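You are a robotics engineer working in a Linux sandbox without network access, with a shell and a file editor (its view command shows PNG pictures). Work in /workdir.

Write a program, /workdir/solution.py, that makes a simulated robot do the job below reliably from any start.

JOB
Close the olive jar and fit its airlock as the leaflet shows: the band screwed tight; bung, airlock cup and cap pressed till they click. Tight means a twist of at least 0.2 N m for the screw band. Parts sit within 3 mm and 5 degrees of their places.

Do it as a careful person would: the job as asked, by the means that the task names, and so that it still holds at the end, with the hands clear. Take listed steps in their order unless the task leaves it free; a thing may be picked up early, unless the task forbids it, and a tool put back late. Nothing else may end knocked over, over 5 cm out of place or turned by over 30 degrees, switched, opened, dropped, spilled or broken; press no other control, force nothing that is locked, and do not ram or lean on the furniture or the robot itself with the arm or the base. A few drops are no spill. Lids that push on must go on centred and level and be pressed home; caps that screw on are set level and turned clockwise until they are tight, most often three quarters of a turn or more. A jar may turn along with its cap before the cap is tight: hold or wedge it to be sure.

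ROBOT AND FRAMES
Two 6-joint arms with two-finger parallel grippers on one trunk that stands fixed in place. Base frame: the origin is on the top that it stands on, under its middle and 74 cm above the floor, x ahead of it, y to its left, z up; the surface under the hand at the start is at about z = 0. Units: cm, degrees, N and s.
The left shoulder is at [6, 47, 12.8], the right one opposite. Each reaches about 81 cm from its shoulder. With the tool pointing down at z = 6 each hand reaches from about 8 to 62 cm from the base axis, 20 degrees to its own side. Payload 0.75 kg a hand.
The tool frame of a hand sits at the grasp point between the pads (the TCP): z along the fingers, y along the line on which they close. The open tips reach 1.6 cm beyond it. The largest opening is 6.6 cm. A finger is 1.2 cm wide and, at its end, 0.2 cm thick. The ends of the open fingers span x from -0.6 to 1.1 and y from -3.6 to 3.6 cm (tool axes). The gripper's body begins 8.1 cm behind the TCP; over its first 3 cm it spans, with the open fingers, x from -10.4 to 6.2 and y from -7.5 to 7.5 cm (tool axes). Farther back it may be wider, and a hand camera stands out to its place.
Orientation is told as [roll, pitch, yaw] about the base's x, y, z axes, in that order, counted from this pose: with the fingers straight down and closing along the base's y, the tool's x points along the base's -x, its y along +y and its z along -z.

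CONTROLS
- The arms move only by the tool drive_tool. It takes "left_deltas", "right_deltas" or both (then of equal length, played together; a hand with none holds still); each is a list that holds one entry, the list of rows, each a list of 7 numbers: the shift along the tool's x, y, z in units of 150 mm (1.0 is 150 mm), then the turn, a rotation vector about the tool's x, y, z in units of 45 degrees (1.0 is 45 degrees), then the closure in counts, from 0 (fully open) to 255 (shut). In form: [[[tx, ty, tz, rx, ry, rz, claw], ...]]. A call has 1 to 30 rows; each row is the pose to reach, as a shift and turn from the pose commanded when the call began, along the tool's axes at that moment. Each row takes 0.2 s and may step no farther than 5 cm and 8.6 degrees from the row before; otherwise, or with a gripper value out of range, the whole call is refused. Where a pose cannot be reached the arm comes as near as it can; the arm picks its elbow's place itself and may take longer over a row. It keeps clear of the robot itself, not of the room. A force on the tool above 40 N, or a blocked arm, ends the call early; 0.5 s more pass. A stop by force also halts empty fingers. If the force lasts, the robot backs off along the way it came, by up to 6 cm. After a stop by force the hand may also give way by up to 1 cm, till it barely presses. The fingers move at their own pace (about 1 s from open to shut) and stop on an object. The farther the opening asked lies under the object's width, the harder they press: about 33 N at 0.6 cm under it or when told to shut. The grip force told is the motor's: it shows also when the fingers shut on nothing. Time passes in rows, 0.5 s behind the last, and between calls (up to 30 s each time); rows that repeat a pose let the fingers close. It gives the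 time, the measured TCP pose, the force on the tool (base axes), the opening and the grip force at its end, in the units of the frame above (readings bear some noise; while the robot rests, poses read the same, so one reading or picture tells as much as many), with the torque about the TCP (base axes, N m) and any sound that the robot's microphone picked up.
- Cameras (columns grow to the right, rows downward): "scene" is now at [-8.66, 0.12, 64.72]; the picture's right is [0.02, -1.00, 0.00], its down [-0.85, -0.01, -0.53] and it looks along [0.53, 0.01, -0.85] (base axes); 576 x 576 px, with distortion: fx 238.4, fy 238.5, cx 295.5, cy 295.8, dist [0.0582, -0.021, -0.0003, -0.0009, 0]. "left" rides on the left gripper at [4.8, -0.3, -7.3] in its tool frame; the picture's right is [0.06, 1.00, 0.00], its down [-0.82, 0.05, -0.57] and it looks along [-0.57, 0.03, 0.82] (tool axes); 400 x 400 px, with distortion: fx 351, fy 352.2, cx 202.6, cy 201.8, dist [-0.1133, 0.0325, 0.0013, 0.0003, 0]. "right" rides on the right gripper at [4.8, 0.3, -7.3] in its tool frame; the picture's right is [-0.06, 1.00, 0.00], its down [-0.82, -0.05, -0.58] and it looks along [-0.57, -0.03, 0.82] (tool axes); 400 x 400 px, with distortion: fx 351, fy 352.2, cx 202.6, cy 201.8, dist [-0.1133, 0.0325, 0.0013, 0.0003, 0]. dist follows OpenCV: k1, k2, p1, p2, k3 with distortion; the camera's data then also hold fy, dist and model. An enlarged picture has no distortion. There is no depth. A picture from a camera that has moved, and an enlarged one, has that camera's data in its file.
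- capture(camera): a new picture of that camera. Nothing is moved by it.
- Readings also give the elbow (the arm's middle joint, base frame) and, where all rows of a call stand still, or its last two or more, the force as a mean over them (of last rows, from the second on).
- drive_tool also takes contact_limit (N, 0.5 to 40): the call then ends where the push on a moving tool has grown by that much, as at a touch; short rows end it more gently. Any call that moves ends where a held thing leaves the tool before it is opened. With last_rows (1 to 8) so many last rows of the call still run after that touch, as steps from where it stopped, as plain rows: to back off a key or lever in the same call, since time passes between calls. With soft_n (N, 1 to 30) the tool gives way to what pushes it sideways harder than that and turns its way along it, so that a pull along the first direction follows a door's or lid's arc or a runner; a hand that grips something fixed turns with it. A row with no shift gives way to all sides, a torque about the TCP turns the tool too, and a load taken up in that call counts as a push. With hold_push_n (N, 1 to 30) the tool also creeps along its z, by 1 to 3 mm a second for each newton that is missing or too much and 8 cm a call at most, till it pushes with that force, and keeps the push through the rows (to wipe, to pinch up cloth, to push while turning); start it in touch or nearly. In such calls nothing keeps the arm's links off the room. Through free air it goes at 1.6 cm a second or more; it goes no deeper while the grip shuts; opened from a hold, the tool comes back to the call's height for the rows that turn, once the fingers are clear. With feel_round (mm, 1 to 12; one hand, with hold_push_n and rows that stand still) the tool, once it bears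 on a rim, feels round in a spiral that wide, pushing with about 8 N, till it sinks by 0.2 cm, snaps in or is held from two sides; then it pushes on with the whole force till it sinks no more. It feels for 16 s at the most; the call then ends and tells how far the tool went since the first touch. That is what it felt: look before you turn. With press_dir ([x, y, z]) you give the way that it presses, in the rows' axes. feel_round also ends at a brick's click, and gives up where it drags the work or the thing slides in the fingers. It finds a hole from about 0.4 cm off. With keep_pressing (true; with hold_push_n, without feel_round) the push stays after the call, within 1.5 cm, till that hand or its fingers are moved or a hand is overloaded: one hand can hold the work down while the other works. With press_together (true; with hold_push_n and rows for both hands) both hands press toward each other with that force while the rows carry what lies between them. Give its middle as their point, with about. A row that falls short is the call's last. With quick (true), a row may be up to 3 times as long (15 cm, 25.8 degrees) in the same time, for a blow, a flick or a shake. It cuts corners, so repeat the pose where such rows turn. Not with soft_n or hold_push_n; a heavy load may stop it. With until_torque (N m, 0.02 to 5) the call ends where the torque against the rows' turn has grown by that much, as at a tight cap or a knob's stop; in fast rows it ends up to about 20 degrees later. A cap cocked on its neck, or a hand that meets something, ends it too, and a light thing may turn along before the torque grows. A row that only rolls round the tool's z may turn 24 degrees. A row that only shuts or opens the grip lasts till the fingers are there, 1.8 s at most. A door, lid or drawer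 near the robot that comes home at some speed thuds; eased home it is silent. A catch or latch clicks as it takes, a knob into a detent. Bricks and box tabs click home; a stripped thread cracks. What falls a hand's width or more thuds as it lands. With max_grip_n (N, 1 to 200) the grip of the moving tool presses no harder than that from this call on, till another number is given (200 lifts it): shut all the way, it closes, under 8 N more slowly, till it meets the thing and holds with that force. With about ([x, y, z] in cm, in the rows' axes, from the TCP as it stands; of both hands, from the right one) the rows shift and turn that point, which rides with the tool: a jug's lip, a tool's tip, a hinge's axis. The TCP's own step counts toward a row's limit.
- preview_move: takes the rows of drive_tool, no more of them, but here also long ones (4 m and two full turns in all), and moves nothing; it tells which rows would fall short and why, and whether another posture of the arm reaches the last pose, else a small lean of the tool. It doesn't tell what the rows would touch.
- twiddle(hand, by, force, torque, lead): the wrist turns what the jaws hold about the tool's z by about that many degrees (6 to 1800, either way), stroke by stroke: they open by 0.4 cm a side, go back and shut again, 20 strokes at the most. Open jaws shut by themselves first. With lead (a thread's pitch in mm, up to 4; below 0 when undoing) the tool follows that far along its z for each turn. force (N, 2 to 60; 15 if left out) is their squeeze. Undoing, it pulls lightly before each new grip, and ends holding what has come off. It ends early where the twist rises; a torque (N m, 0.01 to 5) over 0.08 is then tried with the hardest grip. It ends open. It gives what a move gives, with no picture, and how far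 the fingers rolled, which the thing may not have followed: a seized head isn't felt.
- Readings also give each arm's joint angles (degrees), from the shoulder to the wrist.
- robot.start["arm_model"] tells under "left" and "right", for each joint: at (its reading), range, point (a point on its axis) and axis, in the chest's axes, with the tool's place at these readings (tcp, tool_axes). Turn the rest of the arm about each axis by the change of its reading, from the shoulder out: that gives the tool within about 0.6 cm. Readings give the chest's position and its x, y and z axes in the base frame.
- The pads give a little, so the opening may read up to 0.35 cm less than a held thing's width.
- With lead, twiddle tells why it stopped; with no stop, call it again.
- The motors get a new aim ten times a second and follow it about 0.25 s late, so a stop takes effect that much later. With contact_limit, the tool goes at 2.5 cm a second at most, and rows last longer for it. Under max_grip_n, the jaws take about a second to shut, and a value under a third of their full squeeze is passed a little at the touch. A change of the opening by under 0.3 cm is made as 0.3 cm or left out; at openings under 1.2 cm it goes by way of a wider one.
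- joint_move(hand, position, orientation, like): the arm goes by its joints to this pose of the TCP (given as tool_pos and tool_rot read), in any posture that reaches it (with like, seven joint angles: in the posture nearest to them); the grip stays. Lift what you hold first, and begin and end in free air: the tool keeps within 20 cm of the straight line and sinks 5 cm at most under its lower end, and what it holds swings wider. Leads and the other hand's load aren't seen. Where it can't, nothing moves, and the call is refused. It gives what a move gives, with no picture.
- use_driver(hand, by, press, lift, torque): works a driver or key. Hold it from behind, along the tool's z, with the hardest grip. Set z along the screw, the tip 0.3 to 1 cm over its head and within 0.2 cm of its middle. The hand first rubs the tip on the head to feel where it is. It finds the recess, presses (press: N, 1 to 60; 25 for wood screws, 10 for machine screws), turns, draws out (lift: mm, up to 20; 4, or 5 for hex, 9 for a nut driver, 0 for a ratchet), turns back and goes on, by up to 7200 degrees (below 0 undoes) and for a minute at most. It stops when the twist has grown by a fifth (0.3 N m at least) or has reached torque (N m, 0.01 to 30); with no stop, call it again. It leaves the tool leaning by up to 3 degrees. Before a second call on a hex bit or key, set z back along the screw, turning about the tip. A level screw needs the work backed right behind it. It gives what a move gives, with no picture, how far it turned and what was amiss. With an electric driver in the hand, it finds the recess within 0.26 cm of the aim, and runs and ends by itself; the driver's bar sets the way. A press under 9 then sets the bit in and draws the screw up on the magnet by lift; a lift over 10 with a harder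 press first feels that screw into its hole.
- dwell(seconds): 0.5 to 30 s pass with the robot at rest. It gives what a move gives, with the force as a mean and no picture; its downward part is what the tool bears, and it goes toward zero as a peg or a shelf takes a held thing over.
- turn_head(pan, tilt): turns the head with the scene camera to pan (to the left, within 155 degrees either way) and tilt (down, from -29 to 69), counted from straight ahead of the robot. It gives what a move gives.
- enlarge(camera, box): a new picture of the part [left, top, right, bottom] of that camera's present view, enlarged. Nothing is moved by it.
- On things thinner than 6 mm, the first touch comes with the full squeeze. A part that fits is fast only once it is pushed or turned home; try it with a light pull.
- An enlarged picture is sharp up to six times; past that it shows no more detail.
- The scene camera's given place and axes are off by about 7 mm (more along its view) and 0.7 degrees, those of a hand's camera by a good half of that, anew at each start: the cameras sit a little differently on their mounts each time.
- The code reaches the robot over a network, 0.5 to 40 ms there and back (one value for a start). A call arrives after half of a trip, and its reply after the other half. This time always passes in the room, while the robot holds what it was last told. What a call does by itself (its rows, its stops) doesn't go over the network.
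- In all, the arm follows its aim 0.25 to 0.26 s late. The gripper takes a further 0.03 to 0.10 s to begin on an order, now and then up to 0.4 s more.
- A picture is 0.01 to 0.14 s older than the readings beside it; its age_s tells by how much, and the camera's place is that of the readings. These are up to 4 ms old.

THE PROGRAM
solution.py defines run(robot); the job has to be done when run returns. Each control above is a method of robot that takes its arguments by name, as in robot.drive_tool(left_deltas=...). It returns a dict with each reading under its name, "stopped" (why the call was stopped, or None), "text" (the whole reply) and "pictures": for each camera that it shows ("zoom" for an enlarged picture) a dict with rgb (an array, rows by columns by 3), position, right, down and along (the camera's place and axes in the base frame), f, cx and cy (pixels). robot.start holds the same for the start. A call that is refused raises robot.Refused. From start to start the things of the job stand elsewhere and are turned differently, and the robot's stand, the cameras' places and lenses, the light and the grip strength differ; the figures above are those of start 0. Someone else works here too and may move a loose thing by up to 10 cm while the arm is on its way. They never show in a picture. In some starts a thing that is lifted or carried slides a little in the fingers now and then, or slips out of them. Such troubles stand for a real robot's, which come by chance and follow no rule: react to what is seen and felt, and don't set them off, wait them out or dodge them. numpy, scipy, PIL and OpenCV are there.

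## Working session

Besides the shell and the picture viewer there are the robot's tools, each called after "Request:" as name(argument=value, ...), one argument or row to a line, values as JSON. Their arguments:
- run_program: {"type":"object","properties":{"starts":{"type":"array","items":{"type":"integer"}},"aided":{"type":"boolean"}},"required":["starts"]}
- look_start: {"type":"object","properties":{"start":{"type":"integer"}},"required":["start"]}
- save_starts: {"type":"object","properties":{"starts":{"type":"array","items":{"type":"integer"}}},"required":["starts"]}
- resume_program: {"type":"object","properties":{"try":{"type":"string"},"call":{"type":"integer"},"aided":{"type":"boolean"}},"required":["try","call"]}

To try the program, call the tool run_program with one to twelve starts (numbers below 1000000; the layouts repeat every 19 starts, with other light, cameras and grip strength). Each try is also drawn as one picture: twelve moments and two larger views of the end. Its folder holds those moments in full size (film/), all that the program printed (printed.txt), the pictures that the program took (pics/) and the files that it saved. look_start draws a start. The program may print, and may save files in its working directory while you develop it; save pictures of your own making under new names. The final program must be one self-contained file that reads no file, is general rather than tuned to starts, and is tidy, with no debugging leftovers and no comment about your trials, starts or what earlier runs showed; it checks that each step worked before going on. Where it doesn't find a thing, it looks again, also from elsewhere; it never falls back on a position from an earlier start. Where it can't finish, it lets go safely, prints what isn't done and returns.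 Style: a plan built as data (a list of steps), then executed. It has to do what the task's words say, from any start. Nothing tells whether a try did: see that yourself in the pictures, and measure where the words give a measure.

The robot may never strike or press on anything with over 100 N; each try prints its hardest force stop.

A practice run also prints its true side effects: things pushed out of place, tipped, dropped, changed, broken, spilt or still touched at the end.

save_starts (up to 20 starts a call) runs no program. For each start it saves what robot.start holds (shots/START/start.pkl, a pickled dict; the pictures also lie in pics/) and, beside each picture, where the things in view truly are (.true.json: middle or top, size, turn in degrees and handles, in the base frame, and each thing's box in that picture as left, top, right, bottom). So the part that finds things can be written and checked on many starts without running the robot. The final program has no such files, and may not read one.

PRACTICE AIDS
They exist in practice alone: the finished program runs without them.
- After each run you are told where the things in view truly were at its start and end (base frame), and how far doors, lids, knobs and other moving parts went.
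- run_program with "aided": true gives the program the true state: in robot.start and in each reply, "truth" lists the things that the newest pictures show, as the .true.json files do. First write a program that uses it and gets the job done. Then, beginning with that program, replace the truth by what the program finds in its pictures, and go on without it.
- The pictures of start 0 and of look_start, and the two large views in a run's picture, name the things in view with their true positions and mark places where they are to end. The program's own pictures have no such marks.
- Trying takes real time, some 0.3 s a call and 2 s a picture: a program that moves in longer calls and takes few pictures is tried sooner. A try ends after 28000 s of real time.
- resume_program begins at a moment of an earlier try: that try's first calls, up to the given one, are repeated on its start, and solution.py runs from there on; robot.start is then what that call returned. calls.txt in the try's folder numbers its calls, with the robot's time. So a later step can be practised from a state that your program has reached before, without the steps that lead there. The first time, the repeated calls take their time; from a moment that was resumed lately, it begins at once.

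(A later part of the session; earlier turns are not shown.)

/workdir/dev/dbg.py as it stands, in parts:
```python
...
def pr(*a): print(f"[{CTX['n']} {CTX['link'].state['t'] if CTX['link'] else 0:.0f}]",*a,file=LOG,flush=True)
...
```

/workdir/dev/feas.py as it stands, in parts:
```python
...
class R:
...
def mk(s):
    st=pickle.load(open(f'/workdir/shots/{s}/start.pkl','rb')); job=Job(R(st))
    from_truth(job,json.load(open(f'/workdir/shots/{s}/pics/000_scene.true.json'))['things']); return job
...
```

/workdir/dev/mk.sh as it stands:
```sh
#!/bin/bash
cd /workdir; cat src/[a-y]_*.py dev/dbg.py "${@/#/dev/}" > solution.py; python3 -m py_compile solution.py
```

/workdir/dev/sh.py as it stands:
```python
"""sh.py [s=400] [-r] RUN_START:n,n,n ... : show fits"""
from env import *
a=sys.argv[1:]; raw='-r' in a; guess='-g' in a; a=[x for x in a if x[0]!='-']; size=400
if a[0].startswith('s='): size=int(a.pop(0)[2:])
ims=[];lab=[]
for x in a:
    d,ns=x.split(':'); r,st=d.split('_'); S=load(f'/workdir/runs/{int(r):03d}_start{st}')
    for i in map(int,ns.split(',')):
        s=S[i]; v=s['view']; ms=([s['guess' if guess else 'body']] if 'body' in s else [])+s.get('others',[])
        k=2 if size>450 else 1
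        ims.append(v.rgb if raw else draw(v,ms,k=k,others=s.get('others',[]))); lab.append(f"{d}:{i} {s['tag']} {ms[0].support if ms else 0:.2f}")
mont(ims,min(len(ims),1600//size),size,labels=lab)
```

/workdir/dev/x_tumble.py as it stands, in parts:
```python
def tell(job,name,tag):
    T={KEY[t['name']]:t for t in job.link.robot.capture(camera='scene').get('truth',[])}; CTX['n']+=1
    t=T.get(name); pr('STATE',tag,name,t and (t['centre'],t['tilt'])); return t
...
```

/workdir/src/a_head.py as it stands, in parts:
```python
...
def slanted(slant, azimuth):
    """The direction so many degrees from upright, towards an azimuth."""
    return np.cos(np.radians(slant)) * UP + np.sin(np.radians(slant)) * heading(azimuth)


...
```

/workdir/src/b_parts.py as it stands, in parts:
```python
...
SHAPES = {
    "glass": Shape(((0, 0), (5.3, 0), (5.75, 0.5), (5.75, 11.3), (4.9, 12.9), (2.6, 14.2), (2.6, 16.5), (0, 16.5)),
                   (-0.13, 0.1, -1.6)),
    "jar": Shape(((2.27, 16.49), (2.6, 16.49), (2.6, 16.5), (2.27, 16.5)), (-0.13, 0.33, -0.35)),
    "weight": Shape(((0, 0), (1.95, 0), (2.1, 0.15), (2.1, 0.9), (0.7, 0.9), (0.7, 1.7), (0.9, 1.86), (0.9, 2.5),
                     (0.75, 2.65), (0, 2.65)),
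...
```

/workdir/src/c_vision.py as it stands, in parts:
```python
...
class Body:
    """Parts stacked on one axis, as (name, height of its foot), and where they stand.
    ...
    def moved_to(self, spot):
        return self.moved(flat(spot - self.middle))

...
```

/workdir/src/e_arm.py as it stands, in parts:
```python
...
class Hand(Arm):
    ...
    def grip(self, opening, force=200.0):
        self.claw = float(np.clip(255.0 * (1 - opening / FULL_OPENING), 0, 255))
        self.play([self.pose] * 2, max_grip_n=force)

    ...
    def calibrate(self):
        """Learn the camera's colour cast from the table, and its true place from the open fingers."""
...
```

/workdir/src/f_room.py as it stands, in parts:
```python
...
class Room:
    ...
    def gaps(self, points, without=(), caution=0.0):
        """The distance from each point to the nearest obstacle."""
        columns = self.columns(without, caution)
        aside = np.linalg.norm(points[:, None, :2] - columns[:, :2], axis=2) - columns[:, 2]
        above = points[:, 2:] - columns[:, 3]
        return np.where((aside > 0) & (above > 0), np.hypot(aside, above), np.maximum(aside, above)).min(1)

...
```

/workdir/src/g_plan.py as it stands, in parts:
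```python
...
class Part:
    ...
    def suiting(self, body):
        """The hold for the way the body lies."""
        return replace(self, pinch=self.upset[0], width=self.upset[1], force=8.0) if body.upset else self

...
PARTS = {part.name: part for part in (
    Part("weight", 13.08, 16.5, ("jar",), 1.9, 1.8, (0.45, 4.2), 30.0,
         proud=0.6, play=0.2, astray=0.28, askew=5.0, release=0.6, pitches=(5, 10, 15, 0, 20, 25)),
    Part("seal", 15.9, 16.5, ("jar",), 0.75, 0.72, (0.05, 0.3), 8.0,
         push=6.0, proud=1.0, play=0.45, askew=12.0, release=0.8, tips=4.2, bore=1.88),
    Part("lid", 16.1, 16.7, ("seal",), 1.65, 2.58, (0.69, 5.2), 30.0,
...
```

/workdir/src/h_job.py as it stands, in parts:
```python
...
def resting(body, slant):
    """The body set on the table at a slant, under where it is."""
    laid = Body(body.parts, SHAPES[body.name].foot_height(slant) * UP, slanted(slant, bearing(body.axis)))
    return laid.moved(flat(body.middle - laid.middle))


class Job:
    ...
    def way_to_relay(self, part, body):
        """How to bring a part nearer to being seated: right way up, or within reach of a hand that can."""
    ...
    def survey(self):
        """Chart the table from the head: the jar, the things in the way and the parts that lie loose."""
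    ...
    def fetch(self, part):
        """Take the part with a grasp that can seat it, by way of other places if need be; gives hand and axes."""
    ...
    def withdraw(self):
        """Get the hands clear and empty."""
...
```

Request:
run_program(
  starts=[1,2,3,4,5,6,8,9,10,11,15,16],
  aided=true,
)

```text
start 1: the program ran to its end; ended at 167 s after 54 calls; force stops 0; side effects: none; picture: runs/040_start1/film.png
truly, at the start (base frame, cm): olive jar middle [28.0, 5.3, 8.3], turned -153.0 degrees; stoneware weight middle [41.1, 17.2, 1.3], turned -14.0 degrees; rubber seal middle [14.6, 14.8, 0.4], turned 10.0 degrees; lid with a hole middle [20.1, 35.6, 1.1], turned -76.0 degrees; airlock float middle [31.3, -20.0, 1.7], turned 24.0 degrees; screw band middle [35.9, 27.4, 0.9], turned -48.0 degrees; rubber bung middle [16.6, -4.5, 1.3], turned 22.0 degrees; airlock cup middle [42.1, -32.5, 1.8], turned -155.0 degrees; airlock cap middle [40.7, 1.5, 0.6], turned 9.0 degrees; airlock holder middle [35.5, -11.0, 1.1], turned -90.0 degrees; leaflet middle [56.6, 26.9, 13.3], turned -90.0 degrees
truly, at the end (base frame, cm): olive jar middle [28.0, 5.3, 8.3], turned -153.0 degrees; stoneware weight middle [22.6, -30.3, 1.3], turned 162.0 degrees; rubber seal middle [14.6, 14.8, 0.4], turned 10.0 degrees; lid with a hole middle [20.1, 35.6, 1.1], turned -76.0 degrees; airlock float middle [31.3, -20.0, 1.7], turned 24.0 degrees; screw band middle [35.9, 27.4, 0.9], turned -48.0 degrees; rubber bung middle [16.6, -4.5, 1.3], turned 22.0 degrees; airlock cup middle [42.1, -32.5, 1.8], turned -155.0 degrees; airlock cap middle [40.7, 1.5, 0.6], turned 9.0 degrees; leaflet middle [56.6, 26.9, 13.3], turned -90.0 degrees
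band 0
weight 0

start 2: the program ran to its end; ended at 279 s after 80 calls; force stops 0; side effects: none; picture: runs/040_start2/film.png
truly, at the start (base frame, cm): olive jar middle [28.8, -4.4, 8.3], turned -92.0 degrees; stoneware weight middle [10.5, 6.9, 1.3], turned 84.0 degrees; rubber seal middle [19.1, 23.4, 0.4], turned -59.0 degrees; lid with a hole middle [43.6, 2.6, 1.1], turned 43.0 degrees; airlock float middle [29.1, -16.4, 1.7], turned -14.0 degrees; screw band middle [32.6, 16.7, 0.9], turned 0.0 degrees; rubber bung middle [46.8, -14.0, 1.3], turned 47.0 degrees; airlock cup middle [21.3, 5.3, 1.8], turned -85.0 degrees; airlock cap middle [17.5, -9.9, 0.6], turned 17.0 degrees; airlock holder middle [35.5, -21.0, 1.1], turned -90.0 degrees; leaflet middle [61.9, 25.5, 13.3], turned -89.0 degrees
truly, at the end (base frame, cm): olive jar middle [28.8, -4.4, 8.3], turned -92.0 degrees; stoneware weight middle [10.5, 6.9, 1.3], turned 84.0 degrees; rubber seal middle [19.1, 23.4, 0.4], turned -59.0 degrees; lid with a hole middle [28.7, -25.3, 1.7], turned -103.0 degrees; airlock float middle [29.1, -16.4, 1.7], turned -14.0 degrees; screw band middle [32.6, 16.7, 0.9], turned 0.0 degrees; rubber bung middle [46.8, -14.0, 1.3], turned 47.0 degrees; airlock cup middle [21.3, 5.3, 1.8], turned -85.0 degrees; airlock cap middle [17.3, -10.0, 0.6], turned 14.0 degrees; airlock holder middle [35.5, -21.0, 1.1], turned -90.0 degrees; leaflet middle [61.9, 25.5, 13.3], turned -89.0 degrees
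lid 133
lid no hand can bring the lid to a better place
lid no hand can bring the lid to a better place
lid no hand can bring the lid to a better place
lid no hand can bring the lid to a better place
FAILED lid
cap 0

start 3: the program ran to its end; ended at 195 s after 64 calls; force stops 0; side effects: none; picture: runs/040_start3/film.png
truly, at the start (base frame, cm): olive jar middle [30.0, 2.2, 8.3], turned 95.0 degrees; stoneware weight middle [27.4, 18.5, 1.3], turned -40.0 degrees; rubber seal middle [18.6, 24.5, 0.4], turned 110.0 degrees; lid with a hole middle [10.9, 8.9, 1.1], turned 177.0 degrees; airlock float middle [17.8, 3.7, 1.7], turned -43.0 degrees; screw band middle [22.5, 35.8, 0.9], turned -10.0 degrees; rubber bung middle [23.0, -27.5, 1.3], turned 99.0 degrees; airlock cup middle [7.6, -15.1, 1.8], turned 94.0 degrees; airlock cap middle [23.4, -20.8, 0.6], turned -115.0 degrees; airlock holder middle [20.5, -11.0, 1.1], turned -90.0 degrees; leaflet middle [47.2, 36.7, 13.3], turned -103.0 degrees
truly, at the end (base frame, cm): olive jar middle [30.0, 2.2, 8.3], turned 95.0 degrees; stoneware weight middle [27.4, 18.5, 1.3], turned -40.0 degrees; rubber seal middle [18.6, 24.5, 0.4], turned 110.0 degrees; lid with a hole middle [44.5, -25.5, 1.1], turned 101.0 degrees; airlock float middle [17.8, 3.7, 1.7], turned -43.0 degrees; screw band middle [22.5, 35.8, 0.9], turned -10.0 degrees; rubber bung middle [23.0, -27.5, 1.3], turned 99.0 degrees; airlock cup middle [7.6, -15.1, 1.8], turned 94.0 degrees; airlock cap middle [21.7, -22.0, 0.6], turned -130.0 degrees; leaflet middle [47.2, 36.7, 13.3], turned -103.0 degrees
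lid 0
cap 0

start 4: the program ran to its end; ended at 183 s after 52 calls; force stops 0; side effects: none; picture: runs/040_start4/film.png
truly, at the start (base frame, cm): olive jar middle [24.5, 10.4, 8.3], turned 9.0 degrees; stoneware weight middle [24.0, 27.7, 1.3], turned 175.0 degrees; rubber seal middle [9.1, 25.2, 0.4], turned -80.0 degrees; lid with a hole middle [38.2, 8.8, 1.1], turned 15.0 degrees; airlock float middle [13.2, -20.2, 1.7], turned -71.0 degrees; screw band middle [28.1, 36.6, 0.9], turned 87.0 degrees; rubber bung middle [15.6, -10.1, 1.3], turned 3.0 degrees; airlock cup middle [35.4, -18.6, 1.8], turned -22.0 degrees; airlock cap middle [23.2, -32.5, 0.6], turned 102.0 degrees; airlock holder middle [30.5, -6.0, 1.1], turned -90.0 degrees; leaflet middle [56.2, 28.3, 13.3], turned -91.0 degrees
truly, at the end (base frame, cm): olive jar middle [24.5, 10.4, 8.3], turned 9.0 degrees; stoneware weight middle [24.0, 27.7, 1.3], turned 175.0 degrees; rubber seal middle [9.3, 25.5, 0.4], turned -77.0 degrees; lid with a hole middle [38.2, 8.8, 1.1], turned 15.0 degrees; airlock float middle [13.2, -20.2, 1.7], turned -71.0 degrees; screw band middle [28.1, 36.6, 0.9], turned 87.0 degrees; rubber bung middle [15.6, -10.1, 1.3], turned 3.0 degrees; airlock cup middle [35.4, -18.6, 1.8], turned -22.0 degrees; airlock cap middle [29.3, -34.7, 0.6], turned 103.0 degrees; leaflet middle [56.2, 28.3, 13.3], turned -91.0 degrees
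cap 0
seal 0

start 5: the program ran to its end; ended at 195 s after 64 calls; force stops 0; side effects: none; picture: runs/040_start5/film.png
truly, at the start (base frame, cm): olive jar middle [16.9, 6.6, 8.3], turned -31.0 degrees; stoneware weight middle [40.6, 13.2, 1.3], turned 30.0 degrees; rubber seal middle [20.3, 27.2, 0.4], turned 82.0 degrees; lid with a hole middle [43.3, -3.9, 1.1], turned -56.0 degrees; airlock float middle [22.7, -12.2, 1.7], turned -126.0 degrees; screw band middle [39.2, 32.7, 0.9], turned 96.0 degrees; rubber bung middle [25.5, -5.7, 1.3], turned 70.0 degrees; airlock cup middle [3.8, -15.4, 1.8], turned 140.0 degrees; airlock cap middle [43.4, -22.5, 0.6], turned 39.0 degrees; airlock holder middle [30.5, -16.0, 1.1], turned -90.0 degrees; leaflet middle [61.4, 16.5, 13.3], turned -82.0 degrees
truly, at the end (base frame, cm): olive jar middle [16.9, 6.6, 8.3], turned -31.0 degrees; stoneware weight middle [24.4, -29.1, 1.3], turned 117.0 degrees; rubber seal middle [20.3, 27.2, 0.4], turned 82.0 degrees; lid with a hole middle [42.8, -6.0, 1.1], turned -66.0 degrees; airlock float middle [22.7, -12.2, 1.7], turned -126.0 degrees; screw band middle [39.2, 32.7, 0.9], turned 96.0 degrees; rubber bung middle [25.5, -5.7, 1.3], turned 70.0 degrees; airlock cup middle [3.8, -15.4, 1.8], turned 140.0 degrees; airlock cap middle [43.4, -22.5, 0.6], turned 39.0 degrees; airlock holder middle [30.5, -16.0, 1.1], turned -90.0 degrees
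weight 0
lid 0

start 6: the program ran to its end; ended at 274 s after 96 calls; force stops 0; side effects: none; picture: runs/040_start6/film.png
truly, at the start (base frame, cm): olive jar middle [23.5, 3.2, 8.3], turned -113.0 degrees; stoneware weight middle [42.1, 39.9, 1.3], turned -113.0 degrees; rubber seal middle [11.4, 26.7, 0.4], turned -106.0 degrees; lid with a hole middle [32.7, 18.8, 1.1], turned 166.0 degrees; airlock float middle [41.5, -31.8, 1.7], turned -125.0 degrees; screw band middle [32.8, 35.4, 0.9], turned 73.0 degrees; rubber bung middle [11.9, 10.2, 1.3], turned -87.0 degrees; airlock cup middle [43.9, -12.3, 1.8], turned -148.0 degrees; airlock cap middle [38.1, -1.0, 0.6], turned -75.0 degrees; airlock holder middle [35.5, -11.0, 1.1], turned -90.0 degrees; leaflet middle [63.8, 22.2, 13.3], turned -81.0 degrees
truly, at the end (base frame, cm): olive jar middle [23.5, 3.2, 8.3], turned -113.0 degrees; stoneware weight middle [42.1, 39.9, 1.3], turned -113.0 degrees; rubber seal middle [11.4, 26.7, 0.4], turned -106.0 degrees; lid with a hole middle [32.7, 18.8, 1.1], turned 166.0 degrees; airlock float middle [41.5, -31.8, 1.7], turned -125.0 degrees; screw band middle [32.8, 35.4, 0.9], turned 73.0 degrees; rubber bung middle [11.9, 10.2, 1.3], turned -87.0 degrees; airlock cup middle [43.9, -12.3, 1.8], turned -148.0 degrees; airlock cap middle [13.9, -23.8, 0.6], turned -90.0 degrees; airlock holder middle [35.5, -11.0, 1.1], turned -90.0 degrees
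lid 0
cap 180
fetched cap 2

start 8: the program ran to its end; ended at 159 s after 61 calls; force stops 0; side effects: none; picture: runs/040_start8/film.png
truly, at the start (base frame, cm): olive jar middle [27.6, -8.0, 8.3], turned -98.0 degrees; stoneware weight middle [12.9, 2.6, 1.3], turned 97.0 degrees; rubber seal middle [38.6, 0.1, 0.4], turned -93.0 degrees; lid with a hole middle [14.3, 29.9, 1.1], turned -12.0 degrees; airlock float middle [26.2, -34.2, 1.7], turned 27.0 degrees; screw band middle [38.4, 15.5, 0.9], turned 5.0 degrees; rubber bung middle [37.5, -32.8, 1.3], turned 27.0 degrees; airlock cup middle [45.3, -8.3, 1.8], turned 167.0 degrees; airlock cap middle [18.8, -21.5, 0.6], turned -34.0 degrees; airlock holder middle [35.5, -21.0, 1.1], turned -90.0 degrees
truly, at the end (base frame, cm): olive jar middle [27.6, -8.0, 8.3], turned -98.0 degrees; stoneware weight middle [12.9, 2.6, 1.3], turned 97.0 degrees; rubber seal middle [38.3, 0.6, 0.4], turned -95.0 degrees; lid with a hole middle [14.3, 29.9, 1.1], turned -12.0 degrees; airlock float middle [26.2, -34.2, 1.7], turned 27.0 degrees; screw band middle [37.2, 16.4, 0.9], turned 5.0 degrees; rubber bung middle [37.5, -32.8, 1.3], turned 27.0 degrees; airlock cup middle [45.3, -8.3, 1.8], turned 167.0 degrees; airlock cap middle [18.8, -21.5, 0.6], turned -34.0 degrees; airlock holder middle [35.5, -21.0, 1.1], turned -90.0 degrees
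seal 0
band 0

start 9: the program ran to its end; ended at 227 s after 84 calls; force stops 0; side effects: none; picture: runs/040_start9/film.png
truly, at the start (base frame, cm): olive jar middle [30.5, 10.1, 8.3], turned 67.0 degrees; stoneware weight middle [7.1, 28.3, 1.3], turned -146.0 degrees; rubber seal middle [37.9, 44.1, 0.4], turned 174.0 degrees; lid with a hole middle [36.5, 34.3, 1.1], turned -101.0 degrees; airlock float middle [41.1, 2.3, 1.7], turned 166.0 degrees; screw band middle [21.4, 31.7, 0.9], turned -154.0 degrees; rubber bung middle [37.7, 21.2, 1.3], turned -176.0 degrees; airlock cup middle [19.3, -6.1, 1.8], turned 166.0 degrees; airlock cap middle [30.0, -27.2, 0.6], turned -10.0 degrees; leaflet middle [59.9, 38.5, 13.3], turned -97.0 degrees; airlock holder middle [30.5, -6.0, 1.1], turned -90.0 degrees
truly, at the end (base frame, cm): 
seal 0
band 180
band the right hand has lost what it held

start 10: the program ran to its end; ended at 180 s after 54 calls; force stops 0; side effects: none; picture: runs/040_start10/film.png
truly, at the start (base frame, cm): olive jar middle [19.6, -4.5, 8.3], turned -38.0 degrees; stoneware weight middle [31.6, 6.3, 1.3], turned 93.0 degrees; rubber seal middle [37.8, -15.9, 0.4], turned 16.0 degrees; lid with a hole middle [7.3, -18.0, 1.1], turned 111.0 degrees; airlock float middle [32.7, -35.2, 1.7], turned 36.0 degrees; screw band middle [20.4, 24.1, 0.9], turned -84.0 degrees; rubber bung middle [13.8, -28.1, 1.3], turned -131.0 degrees; airlock cup middle [1.8, -32.0, 1.8], turned -53.0 degrees; airlock cap middle [24.1, -30.6, 0.6], turned 20.0 degrees; airlock holder middle [25.5, -21.0, 1.1], turned -90.0 degrees; leaflet middle [53.0, 23.1, 13.3], turned -83.0 degrees
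truly, at the end (base frame, cm): olive jar middle [19.6, -4.5, 8.3], turned -38.0 degrees; stoneware weight middle [31.6, 6.3, 1.3], turned 93.0 degrees; rubber seal middle [31.3, 28.2, 0.4], turned -124.0 degrees; lid with a hole middle [7.3, -18.0, 1.1], turned 111.0 degrees; airlock float middle [32.7, -35.2, 1.7], turned 36.0 degrees; screw band middle [26.0, 22.0, 0.9], turned -81.0 degrees; rubber bung middle [13.8, -28.1, 1.3], turned -131.0 degrees; airlock cup middle [1.8, -32.0, 1.8], turned -53.0 degrees; airlock cap middle [24.1, -30.6, 0.6], turned 20.0 degrees; airlock holder middle [25.5, -21.0, 1.1], turned -90.0 degrees; leaflet middle [53.0, 23.1, 13.3], turned -83.0 degrees
seal 0
band 0

start 11: the program ran to its end; ended at 161 s after 58 calls; force stops 0; side effects: none; picture: runs/040_start11/film.png
truly, at the start (base frame, cm): olive jar middle [27.9, -6.1, 8.3], turned -101.0 degrees; stoneware weight middle [14.6, -19.1, 1.3], turned -106.0 degrees; rubber seal middle [27.0, 30.2, 0.4], turned -1.0 degrees; lid with a hole middle [39.1, 15.8, 1.1], turned 92.0 degrees; airlock float middle [7.2, -20.1, 1.7], turned 162.0 degrees; screw band middle [40.0, -2.3, 0.9], turned -165.0 degrees; rubber bung middle [53.2, -34.3, 1.3], turned 44.0 degrees; airlock cup middle [48.6, -15.4, 1.8], turned -63.0 degrees; airlock cap middle [22.1, -27.8, 0.6], turned -99.0 degrees; airlock holder middle [35.5, -21.0, 1.1], turned -90.0 degrees
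truly, at the end (base frame, cm): olive jar middle [27.9, -6.1, 8.3], turned -101.0 degrees; stoneware weight middle [15.0, -18.9, 1.3], turned -112.0 degrees; rubber seal middle [27.0, 30.2, 0.4], turned -1.0 degrees; lid with a hole middle [38.7, 15.9, 1.1], turned 93.0 degrees; airlock float middle [7.2, -20.1, 1.7], turned 162.0 degrees; screw band middle [40.0, -2.3, 0.9], turned -165.0 degrees; rubber bung middle [53.2, -34.3, 1.3], turned 44.0 degrees; airlock cup middle [48.6, -15.4, 1.8], turned -63.0 degrees; airlock cap middle [22.1, -27.8, 0.6], turned -99.0 degrees; airlock holder middle [35.5, -21.0, 1.1], turned -90.0 degrees
weight 0
lid 0

start 15: the program ran to its end; ended at 171 s after 65 calls; force stops 0; side effects: none; picture: runs/040_start15/film.png
truly, at the start (base frame, cm): olive jar middle [30.4, -3.0, 8.3], turned -150.0 degrees; stoneware weight middle [17.9, 6.8, 1.3], turned 53.0 degrees; rubber seal middle [31.3, 9.8, 0.4], turned -83.0 degrees; lid with a hole middle [48.5, -15.6, 1.1], turned 140.0 degrees; airlock float middle [19.7, -14.2, 1.7], turned -104.0 degrees; screw band middle [15.2, 19.0, 0.9], turned 57.0 degrees; rubber bung middle [42.8, 6.6, 1.3], turned 146.0 degrees; airlock cup middle [28.8, -42.5, 1.8], turned -51.0 degrees; airlock cap middle [12.4, -11.8, 0.6], turned 42.0 degrees; airlock holder middle [35.5, -21.0, 1.1], turned -90.0 degrees; leaflet middle [67.1, 17.5, 13.3], turned -83.0 degrees
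truly, at the end (base frame, cm): olive jar middle [30.4, -3.0, 8.3], turned -150.0 degrees; stoneware weight middle [17.9, 6.8, 1.3], turned 53.0 degrees; rubber seal middle [12.3, -22.4, 0.4], turned -76.0 degrees; lid with a hole middle [48.5, -15.6, 1.1], turned 140.0 degrees; airlock float middle [19.7, -14.2, 1.7], turned -104.0 degrees; screw band middle [15.2, 19.0, 0.9], turned 57.0 degrees; rubber bung middle [42.8, 6.6, 1.3], turned 146.0 degrees; airlock cup middle [28.8, -42.5, 1.8], turned -51.0 degrees; airlock cap middle [11.9, -14.9, 0.6], turned 42.0 degrees; airlock holder middle [35.5, -21.0, 1.1], turned -90.0 degrees
cap 0
seal 0

start 16: the program ran to its end; ended at 193 s after 64 calls; force stops 0; side effects: none; picture: runs/040_start16/film.png
truly, at the start (base frame, cm): olive jar middle [25.4, 5.2, 8.3], turned -68.0 degrees; stoneware weight middle [9.1, -7.2, 1.3], turned 123.0 degrees; rubber seal middle [21.9, 27.1, 0.4], turned -94.0 degrees; lid with a hole middle [39.3, 4.2, 1.1], turned 176.0 degrees; airlock float middle [26.3, -7.4, 1.7], turned -73.0 degrees; screw band middle [32.9, 35.1, 0.9], turned -68.0 degrees; rubber bung middle [9.8, 4.2, 1.3], turned 146.0 degrees; airlock cup middle [18.8, -18.3, 1.8], turned 115.0 degrees; airlock cap middle [28.9, -39.8, 0.6], turned -92.0 degrees; airlock holder middle [30.5, -16.0, 1.1], turned -90.0 degrees; leaflet middle [58.8, 28.1, 13.3], turned -81.0 degrees
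truly, at the end (base frame, cm): olive jar middle [25.4, 5.2, 8.3], turned -68.0 degrees; stoneware weight middle [9.1, -7.2, 1.3], turned 123.0 degrees; rubber seal middle [21.3, 27.6, 0.4], turned -93.0 degrees; lid with a hole middle [39.3, 4.2, 1.1], turned 176.0 degrees; airlock float middle [26.3, -7.4, 1.7], turned -73.0 degrees; screw band middle [32.8, 35.2, 0.9], turned -66.0 degrees; rubber bung middle [9.8, 4.2, 1.3], turned 146.0 degrees; airlock cup middle [18.8, -18.3, 1.8], turned 115.0 degrees; airlock cap middle [28.9, -39.8, 0.6], turned -92.0 degrees; airlock holder middle [30.5, -16.0, 1.1], turned -90.0 degrees; leaflet middle [58.8, 28.1, 13.3], turned -81.0 degrees
seal 0
band 0
```

```bash
cd /workdir/runs && grep -v "fit#" 040_start9/log.txt | tail -32 | cut -c1-220; grep "fit#" 040_start9/log.txt | tail -12 | cut -c1-200; echo; grep -v "fit#" 040_start2/log.txt | head -22 | cut -c1-220; echo;  grep -v "fit#" 040_start6/log.txt | tail -32 | cut -c1-220
```

```text
[3 4]    TRUE JAR [30.5, 10.1, 8.3, 67.0, 0]
[6 4] SURVEY jar[29.74 11.24]s0:0.86 lid[35.53 35.67]s0:1.00 bung[36.78 22.44]s0:0.98 cap[ 29.39 -25.92]s0:0.95 float[40.22  3.56]s0:0.95 band[20.45 33.  ]s0:0.94 weight[ 6.23 29.51]s0:0.91 seal[36.94 45.52]s0:0.87 cup[1
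[8 4] take left seal
[18 46] TUMBLE seal 2.140862005857623 [37.83 43.94  4.96]
[30 58] SURVEY jar[29.75 11.24]s0:0.87 lid[35.53 35.67]s0:0.99 bung[36.78 22.43]s0:0.98 cap[ 29.39 -25.92]s0:0.95 band[20.45 33.  ]s0:0.94 float[40.22  3.56]s0:0.93 seal[36.2  45.39]s0:0.92 weight[ 6.23 29.51]s0:0.91 cup
[31 58] STATE lies seal ([37.2, 44.0, 0.4], 0)
[31 58] THOUGHT (array([36.2 , 45.39,  0.4 ]), 0.0)
[35 58] SURVEY jar[29.74 11.24]s0:0.87 lid[35.53 35.67]s0:1.00 bung[36.78 22.43]s0:0.98 cap[ 29.39 -25.92]s0:0.95 band[20.45 33.  ]s0:0.94 float[40.22  3.56]s0:0.93 seal[36.2  45.39]s0:0.92 weight[ 6.23 29.51]s0:0.91 cup
[35 58] take left band
[47 133] TUMBLE band 105.95748520887075 [ 40.36 -16.64  16.27]
[48 134] TEXT heard: thud
[59 145] SURVEY jar[29.74 11.24]s0:0.86 lid[35.53 35.67]s0:1.00 bung[36.78 22.43]s0:0.98 cap[ 29.39 -25.92]s0:0.95 float[40.22  3.56]s0:0.94 seal[36.2  45.39]s0:0.92 weight[ 6.23 29.51]s0:0.91 band[ 36.41 -10.97]s180:0.9
[60 145] STATE lies band ([37.1, -12.2, 0.9], 180)
[60 145] THOUGHT (array([ 36.41, -10.97,   0.9 ]), 180.0)
[60 145] way_to_relay band
[60 145] take right band
[70 196] SETDOWN slant 90 at [ 45.   -15.     2.55]
[70 196] set_down right band
[71 203] STOP stopped in row 6 (right hand): the held thing left the tool; the commanded pose is now the measured one
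[71 203] TROUBLE the right hand has lost what it held
[79 209] SURVEY jar[29.74 11.25]s0:0.87 lid[35.53 35.67]s0:1.00 bung[36.78 22.43]s0:0.98 cap[ 29.4  -25.92]s0:0.95 seal[36.2 45.4]s0:0.92 weight[ 6.23 29.51]s0:0.91 band[ 37.36 -10.92]s180:0.90 float[40.14  3.56]s180:0.8
[80 209] STATE lies band None
[80 209] THOUGHT (array([ 37.36, -10.92,   0.9 ]), 180.0)
[84 209] SURVEY jar[29.74 11.24]s0:0.86 lid[35.53 35.67]s0:1.00 bung[36.78 22.44]s0:0.98 float[40.22  3.56]s0:0.94 cap[ 29.4  -25.92]s0:0.94 seal[36.2  45.39]s0:0.92 weight[ 6.23 29.51]s0:0.91 cup[18.66 -5.02]s90:0.90 ba
[45 122]   fit#18 band moved [ 0.1   0.02 -0.26] turn [ 2.18 -0.28 -0.04] at [20.23 32.88  4.05] sup 0.99 fill 0.83 
[62 186]   fit#22 band moved [ 1.36 -1.47 -0.37] turn [ 2.05 -1.46 -0.  ] at [ 37.75 -12.48   1.43] sup 0.85 fill 0.84 
[64 189]   fit#23 band moved [-0.13 -0.    0.02] turn [0.38 0.95 0.04] at [ 37.64 -12.49   1.45] sup 0.85 fill 0.87 
[66 191]   fit#24 band moved [0.01 0.01 0.02] turn [-0.12 -0.02 -0.  ] at [ 37.64 -12.47   1.47] sup 0.84 fill 0.87 
[70 196]   fit#25 band moved [-0.01 -0.07 -0.01] turn [-1.04  0.93  0.04] at [ 37.32 -12.79   4.28] sup 0.66 fill 0.88 
[70 196]   fit#26 band moved [-0.01 -0.07 -0.01] turn [-1.08  1.07  0.04] at [ 37.32 -12.79   4.28] sup 0.63 fill 0.88 
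[70 196]   fit#27 band moved [ 0.32 -0.12 -0.25] turn [-0.38  0.03  0.1 ] at [ 37.73 -12.87   4.  ] sup 0.56 fill 0.85 
[70 196]   fit#28 band moved [-0.07 -0.06 -0.19] turn [ 0.75 10.9   0.1 ] at [ 37.32 -12.81   4.13] sup 0.40 fill 0.89 
[70 196]   fit#29 band moved [ 0.64 -0.14 -0.17] turn [-0.51 -4.    0.02] at [ 38.07 -12.9    4.05] sup 0.52 fill 0.81 
[70 196]   fit#30 band moved [-0.26 -0.09  0.08] turn [ 0.22  7.42 -0.07] at [ 36.97 -12.82   4.42] sup 0.37 fill 0.86 
[70 196]   fit#31 band moved [ 0.55 -0.14 -0.21] turn [ 0.15  1.06 -0.02] at [ 38.12 -12.91   3.89] sup 0.50 fill 0.83 
[70 196]   fit#32 band moved [-0.27 -0.06 -0.05] turn [ 0.08  1.71 -0.01] at [ 36.77 -12.78   4.24] sup 0.34 fill 0.64 

[3 6]    TRUE JAR [28.8, -4.4, 8.3, -92.0, 0]
[6 6] SURVEY jar[28.22 -4.48]s0:0.90 float[ 28.48 -17.06]s0:0.98 lid[42.69  2.06]s0:0.97 bung[ 46.16 -14.51]s0:0.97 cap[ 16.79 -10.62]s0:0.97 band[31.56 16.06]s0:0.96 seal[18.08 22.64]s0:0.96 cup[20.46  4.63]s90:0.92 wei
[8 6] take left lid
[12 42] take left lid
[22 74] TUMBLE lid 113.0547253061459 [ 20.29 -26.67  17.11]
[23 76] TEXT heard: thud
[35 90] SURVEY jar[28.21 -4.48]s0:0.89 float[ 28.48 -17.07]s0:0.98 seal[18.08 22.63]s0:0.97 bung[ 46.16 -14.51]s0:0.97 cap[ 16.79 -10.62]s0:0.96 band[31.57 16.06]s0:0.96 cup[20.46  4.63]s90:0.92 weight[9.63 6.24]s0:0.89 
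[36 90] STATE lies lid ([28.7, -25.3, 1.7], 133)
[36 90] THOUGHT (array([ 28.23, -26.06,   1.69]), 133.0)
[36 90] way_to_relay lid
[36 90] TROUBLE no hand can bring the lid to a better place
[40 90] SURVEY jar[28.16 -4.47]s0:0.89 float[ 28.49 -17.07]s0:0.98 seal[18.08 22.64]s0:0.97 bung[ 46.16 -14.51]s0:0.97 cap[ 16.79 -10.62]s0:0.96 band[31.56 16.06]s0:0.96 cup[20.46  4.63]s90:0.93 weight[9.63 6.24]s0:0.89 
[41 90] STATE lies lid ([28.7, -25.3, 1.7], 133)
[41 90] THOUGHT (array([ 28.23, -26.06,   1.69]), 133.0)
[41 90] way_to_relay lid
[41 90] TROUBLE no hand can bring the lid to a better place
[45 90] SURVEY jar[28.22 -4.49]s0:0.88 float[ 28.48 -17.06]s0:0.97 bung[ 46.16 -14.51]s0:0.97 seal[18.08 22.63]s0:0.96 cap[ 16.79 -10.62]s0:0.96 band[31.56 16.06]s0:0.96 cup[20.46  4.63]s90:0.93 weight[9.63 6.24]s0:0.89 
[46 90] STATE lies lid ([28.7, -25.3, 1.7], 133)
[46 90] THOUGHT (array([ 28.23, -26.06,   1.69]), 133.0)
[46 90] way_to_relay lid
[46 90] TROUBLE no hand can bring the lid to a better place
[50 90] SURVEY jar[28.2  -4.47]s0:0.89 float[ 28.48 -17.07]s0:0.98 bung[ 46.16 -14.51]s0:0.97 seal[18.08 22.63]s0:0.96 cap[ 16.79 -10.62]s0:0.96 band[31.56 16.06]s0:0.96 cup[20.46  4.63]s90:0.92 weight[9.63 6.24]s0:0.89 

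[3 6]    TRUE JAR [23.5, 3.2, 8.3, -113.0, 0]
[6 6] SURVEY jar[23.67  3.27]s0:0.78 float[ 41.76 -32.29]s0:0.99 lid[32.83 18.92]s0:0.98 cap[38.19 -1.1 ]s0:0.97 bung[11.77 10.3 ]s0:0.96 band[32.94 35.66]s0:0.95 seal[11.26 26.87]s0:0.95 weight[42.3  40.17]s0:0.95 cup[ 
[8 6] take left lid
[12 42] TROUBLE the lid is not where it was expected
[20 59] SURVEY jar[23.94  3.37]s0:0.92 float[ 41.76 -32.28]s0:0.99 lid[32.83 18.92]s0:0.98 cap[38.2 -1.1]s0:0.97 bung[11.77 10.3 ]s0:0.96 weight[42.3  40.17]s0:0.96 band[32.95 35.66]s0:0.95 seal[11.26 26.87]s0:0.95 cup[ 
[21 59] STATE lies lid ([32.7, 18.8, 1.1], 0)
[21 59] THOUGHT (array([32.83, 18.92,  1.1 ]), 0.0)
[25 59] SURVEY jar[23.93  3.36]s0:0.90 float[ 41.76 -32.29]s0:0.99 lid[32.83 18.91]s0:0.98 bung[11.77 10.29]s0:0.97 cap[38.2 -1.1]s0:0.97 weight[42.3  40.17]s0:0.95 band[32.95 35.66]s0:0.95 seal[11.26 26.87]s0:0.95 cup[ 
[25 59] take left cap
[35 139] TUMBLE cap 109.02775068109258 [ 20.06 -26.02  12.66]
[36 140] TEXT heard: thud
[48 155] SURVEY jar[23.91  3.36]s0:0.87 float[ 41.76 -32.29]s0:0.98 lid[32.83 18.91]s0:0.98 bung[11.77 10.3 ]s0:0.96 weight[42.3  40.17]s0:0.96 seal[11.26 26.87]s0:0.95 band[32.94 35.66]s0:0.95 cap[ 14.98 -24.08]s180:0.9
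[49 155] STATE lies cap ([15.0, -23.8, 0.6], 180)
[49 155] THOUGHT (array([ 14.98, -24.08,   0.6 ]), 180.0)
[49 155] way_to_relay cap
[49 155] take right cap
[57 203] SETDOWN slant 95 at [ 15.   -25.     1.98]
[57 203] set_down right cap
[60 212] STOP stopped in row 3 (right hand): the force on the tool changed by as much as was asked; the commanded pose now lies on the row's line, as far along as the tool got
[62 214] STOP stopped in row 4 (right hand): the force on the tool changed by as much as was asked; the commanded pose now lies on the row's line, as far along as the tool got
[63 216] STOP stopped in row 4 (right hand): the force on the tool changed by as much as was asked; the commanded pose now lies on the row's line, as far along as the tool got
[64 218] STOP stopped in row 10 (right hand): the force on the tool changed by as much as was asked; the commanded pose now lies on the row's line, as far along as the tool got
[67 221] STATE set cap ([9.8, -24.6, 0.6], 0)
[72 225] SURVEY jar[23.9   3.37]s0:0.91 float[ 41.76 -32.28]s0:0.99 lid[32.83 18.91]s0:0.98 bung[11.77 10.3 ]s0:0.96 band[32.95 35.66]s0:0.95 weight[42.3  40.17]s0:0.95 seal[11.26 26.87]s0:0.95 cap[  9.68 -24.95]s0:0.92 
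[72 225] take right cap
[83 258] STATE FETCHED cap ([9.9, -25.2, 4.6], 2)
[85 261] SETDOWN slant 0 at [ 15.  -25.    0.6]
[85 261] set_down right cap
[88 267] STOP stopped in row 7 (right hand): the force on the tool changed by as much as was asked; the commanded pose now lies on the row's line, as far along as the tool got
[91 270] STATE set cap ([13.9, -23.8, 0.6], 0)
[96 274] SURVEY jar[23.9   3.36]s0:0.87 float[ 41.76 -32.28]s0:0.99 lid[32.83 18.92]s0:0.98 bung[11.77 10.29]s0:0.96 weight[42.31 40.17]s0:0.96 band[32.94 35.66]s0:0.96 seal[11.26 26.87]s0:0.95 cap[ 13.82 -24.13]s0:0.93 
```

View /workdir/runs/040_start9/film.png

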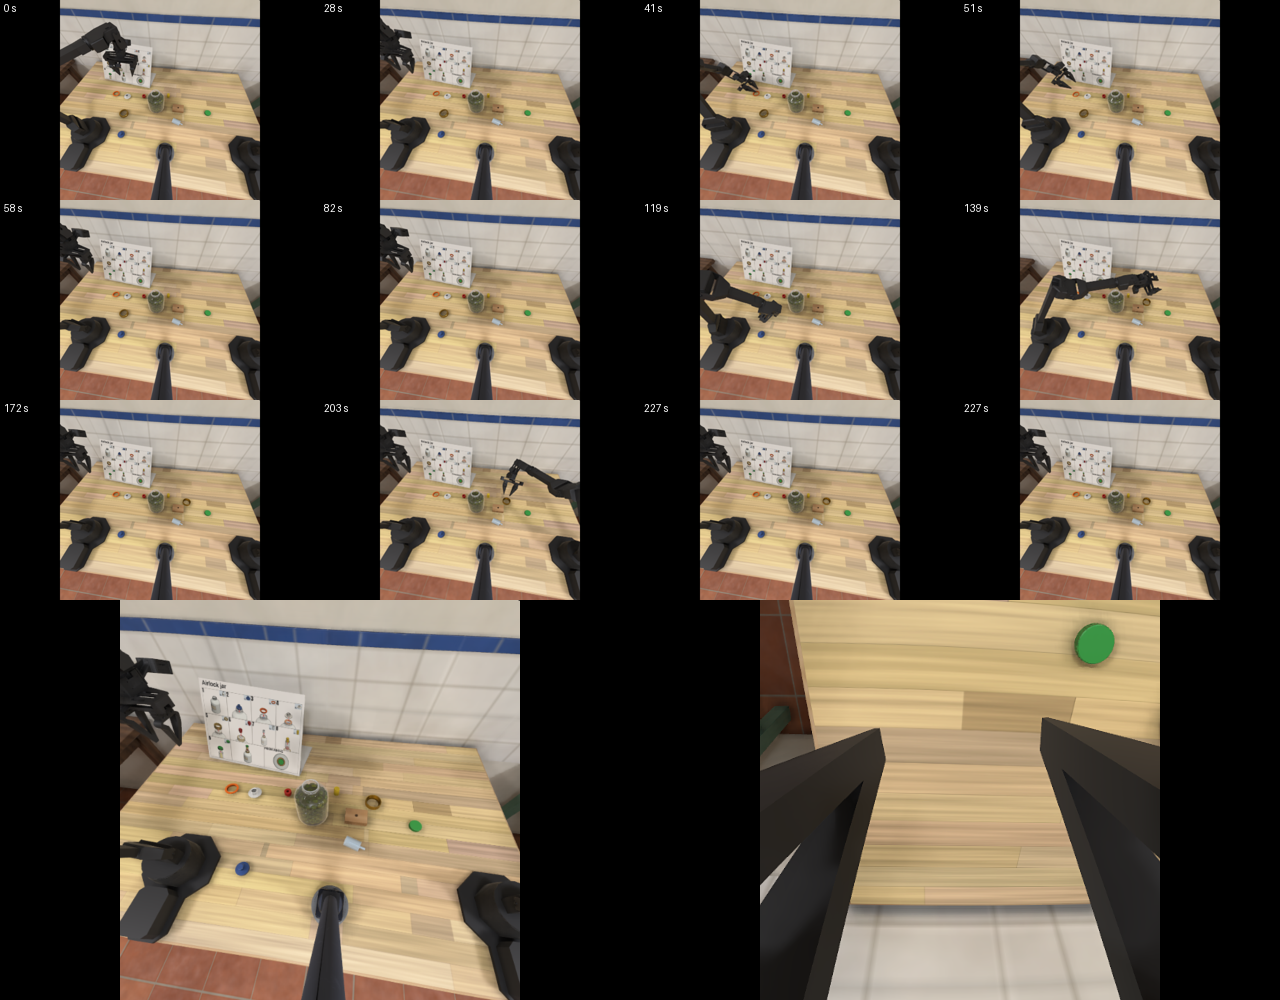

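```bash
cd /workdir/dev && cat feas.py | head -50; grep -n "fit#" ../runs/040_start6/log.txt | head -12 | cut -c1-170
```

```text
from env import *
import multiprocessing as mp
exec(open('/workdir/dev/dbg.py').read().split('def from_truth')[1].split('def resumed')[0].join(['def from_truth','']))
class R:
    def __init__(s,st): s.start=st
def mk(s):
    st=pickle.load(open(f'/workdir/shots/{s}/start.pkl','rb')); job=Job(R(st))
    from_truth(job,json.load(open(f'/workdir/shots/{s}/pics/000_scene.true.json'))['things']); return job
def one(s):
    job=mk(s); 
    try: h,ax=job.way_to_screw(PARTS['band']); o=f"{h.side} tilt {angle(-UP,ax[:,2]):.0f}"
    except Trouble as e: o=str(e)
    return f"{s} jar {job.room.things['jar'].pos[:2]} screw {o}"
if __name__=='__main__':
    with mp.Pool(2) as p:
        for r in p.imap(one,range(19)): print(r)
3:[7 6]   fit#3 fingers moved [-0.5   0.09 -0.16] turn  at [27.76 43.03 31.69] sup 1.00  
4:[8 6]   fit#4 fingers moved [-0.18  0.26 -0.9 ] turn  at [ 28.12 -42.67  30.87] sup 0.98  
6:[11 42]   fit#5 lid moved [-0.7   0.24  1.18] turn [ 1.49 -0.27  0.  ] at [32.14 19.19  1.18] sup 0.38 fill 0.98 
13:[27 120]   fit#13 cap moved [-0.49  0.08  0.89] turn [ 0.67  2.81 -0.  ] at [37.68 -1.01  0.9 ] sup 0.88 fill 0.89 
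14:[29 123]   fit#14 cap moved [0.12 0.06 0.05] turn [ 0.11 -0.02 -0.  ] at [38.04 -1.01  0.77] sup 0.94 fill 0.78 
15:[33 128]   fit#15 cap moved [0.02 0.1  0.08] turn [-0.16  0.05  0.01] at [37.71 -0.55  3.17] sup 0.99 fill 0.81 
23:[51 196]   fit#19 cap moved [ 1.16 -0.2   0.02] turn [-2.6   2.19 -0.  ] at [ 16.16 -24.25   1.22] sup 0.84 fill 0.98 
24:[53 198]   fit#20 cap moved [-0.12  0.13 -0.05] turn [ 0.15  0.3  -0.02] at [ 16.05 -24.12   1.17] sup 1.00 fill 0.97 
25:[57 203]   fit#21 cap moved [-0.04  0.1   0.03] turn [-0.17  0.2  -0.01] at [ 15.75 -24.56   5.05] sup 1.00 fill 0.96 
35:[74 249]   fit#25 cap moved [ 1.96 -1.02  0.7 ] turn [-2.6   0.36  0.  ] at [ 11.63 -26.     0.7 ] sup 0.93 fill 0.96 
36:[76 251]   fit#26 cap moved [-0.43 -0.35  0.02] turn [-0.35  0.5   0.  ] at [ 11.25 -26.03   0.53] sup 0.96 fill 0.96 
37:[78 253]   fit#27 cap moved [-0.01  0.04  0.02] turn [0.   0.03 0.  ] at [ 11.27 -25.97   0.54] sup 0.97 fill 0.96 
```

```bash
cd /workdir/dev && cat > t37.py <<'EOF'
from feas import *
def one(a):
    s,name,slant=a
    job=mk(s); part=PARTS[name]; rng=np.random.default_rng(s); out=[]
    while len(out)<3:
        p=np.array([rng.uniform(10,45),rng.uniform(-35,35),0])
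        if job.room.gaps(p[None],[name])[0]<3.5: continue
        body=resting(Body(((name,0.),),p,slanted(90,rng.uniform(0,360))),slant).moved_to(p); job.room.things[name]=body
        try: h,ax,spot,ax2=job.way_to_relay(part.suiting(body),body); out.append(f'{spot.slant:.0f}')
        except Trouble: out.append('X')
    return name,slant,out
if __name__=='__main__':
    import collections; R=collections.defaultdict(list)
    names=sys.argv[1:] or list(PARTS)
    with mp.Pool(2) as p:
        for n,sl,o in p.imap(one,[(s,n,sl) for n in names for sl in SHAPES[n].rests[1:] for s in (1,2,5,9)]): R[n,sl]+=o
    for k,v in R.items(): print(k,' '.join(v))
EOF
time OMP_NUM_THREADS=1 python3 t37.py; python3 sh.py 40_6:5 40_9:22,25,29
```

```text
('weight', 127) 40 50 40 40 40 40 40 40 40 45 X 90
('weight', 180) 90 90 90 90 90 90 90 90 90 90 90 90
('seal', 180) 95 95 95 95 95 95 95 95 95 95 95 95
('lid', 133) 45 55 45 45 45 45 45 45 45 50 X 95
('lid', 180) 90 90 90 90 90 90 90 90 90 90 90 90
('band', 90) 5 10 5 5 5 5 5 5 5 10 50 50
('band', 180) 90 90 90 90 90 90 90 90 90 90 105 90
('bung', 64) 0 0 0 0 0 0 0 0 0 0 30 30
('bung', 90) 0 10 0 0 0 0 0 0 0 10 55 55
('bung', 180) 95 95 95 95 95 95 95 95 95 95 95 95
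('cup', 180) 90 90 90 90 90 90 90 90 90 90 90 90
('float', 90) 0 10 0 0 0 0 0 0 0 10 55 55
('float', 180) 90 90 90 90 90 90 90 90 90 90 105 90
('cap', 90) 5 10 5 5 5 5 5 5 5 10 X 50
('cap', 180) 95 95 95 95 95 95 95 95 95 95 105 95
real	8m13.323s
user	15m55.934s
sys	0m0.280s
```

View /workdir/m1.png

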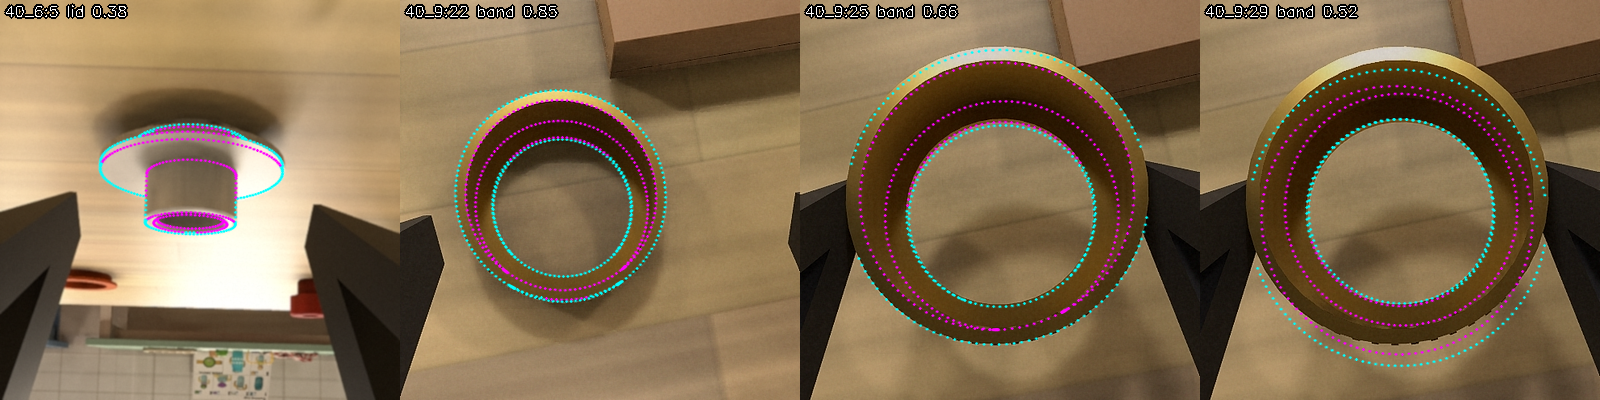

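```bash
cd /workdir/dev && cat > x_up.py <<'EOF'
_sd=Job.set_down
def sd(self,hand,part,spot,axes):
    pr('SETDOWN slant',round(spot.slant),'at',spot.middle); _sd(self,hand,part,spot,axes); t=tell(self,part.name,'set'); print('set',part.name,t and t['tilt'])
Job.set_down=sd
@experiment
def run(robot):
    job=Job(robot); job.survey()
    for h in job.hands: h.grip(6.6); h.calibrate()
    for name in [n for n,b in job.room.things.items() if n in PARTS and b.upset and n not in ('float',)]:
        part=PARTS[name]
        for n in range(4):
            try:
                job.withdraw(); job.survey(); t=tell(job,name,'lies'); print(name,t and t['tilt'])
                hand,_=job.fetch(part); t=tell(job,name,'FETCHED'); print('fetched',name,t and t['tilt']); break
            except Trouble as e: print(name,e)
        else: print('FAILED',name)
        job.withdraw()
EOF
./mk.sh x_tumble.py x_up.py; grep -n "TROUBLE\|SURVEY\|take" ../runs/039_start19/log.txt | head -12 | cut -c1-150; sed -n '64,72p' ../runs/038_start3/calls.txt | cut -c1-100;  sed -n '56,61p' ../runs/040_start9/calls.txt | cut -c1-100
```

```text
3:[6 6] SURVEY jar[35.1  -1.28]s0:0.79 float[21.65  2.31]s0:0.98 lid[28.65 14.  ]s0:0.98 bung[ 25.62 -23.5 ]s0:0.98 band[36.22 23.22]s0:0.95 cap[ 25.9
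7:[8 6] take right weight
35:[34 72] take left seal
43:[47 101] TROUBLE the left hand has lost what it held
45:[55 107] SURVEY jar[35.04 -1.28]s0:0.82 lid[28.65 14.  ]s0:0.98 bung[ 25.62 -23.5 ]s0:0.98 float[21.67  2.31]s0:0.97 cap[ 25.91 -29.86]s0:0.95 band
48:[55 107] take left seal
60:[65 147] TROUBLE the seal is not in the left hand
64:[79 171] SURVEY jar[35.06 -1.29]s0:0.79 bung[ 25.62 -23.5 ]s0:0.98 lid[28.65 14.  ]s0:0.97 float[21.66  2.31]s0:0.97 band[36.22 23.22]s0:0.96 cap[ 
67:[79 171] take left seal
79:[89 219] TROUBLE the seal is not in the left hand
83:[103 244] SURVEY jar[35.43 -1.21]s0:0.81 bung[ 25.62 -23.5 ]s0:0.98 lid[28.63 14.  ]s0:0.97 float[21.67  2.31]s0:0.96 band[36.22 23.22]s0:0.95 cap[
86:[103 244] take left seal
64 145.7 s drive_tool
65 146.8 s drive_tool
66 153.6 s drive_tool
67 153.6 s capture
68 153.7 s enlarge
69 153.8 s enlarge
70 153.9 s enlarge
71 179.6 s capture
72 183.6 s drive_tool
56 145.1 s capture
57 145.2 s enlarge
58 145.3 s enlarge
59 145.4 s enlarge
60 172.1 s capture
61 186.2 s drive_tool
```

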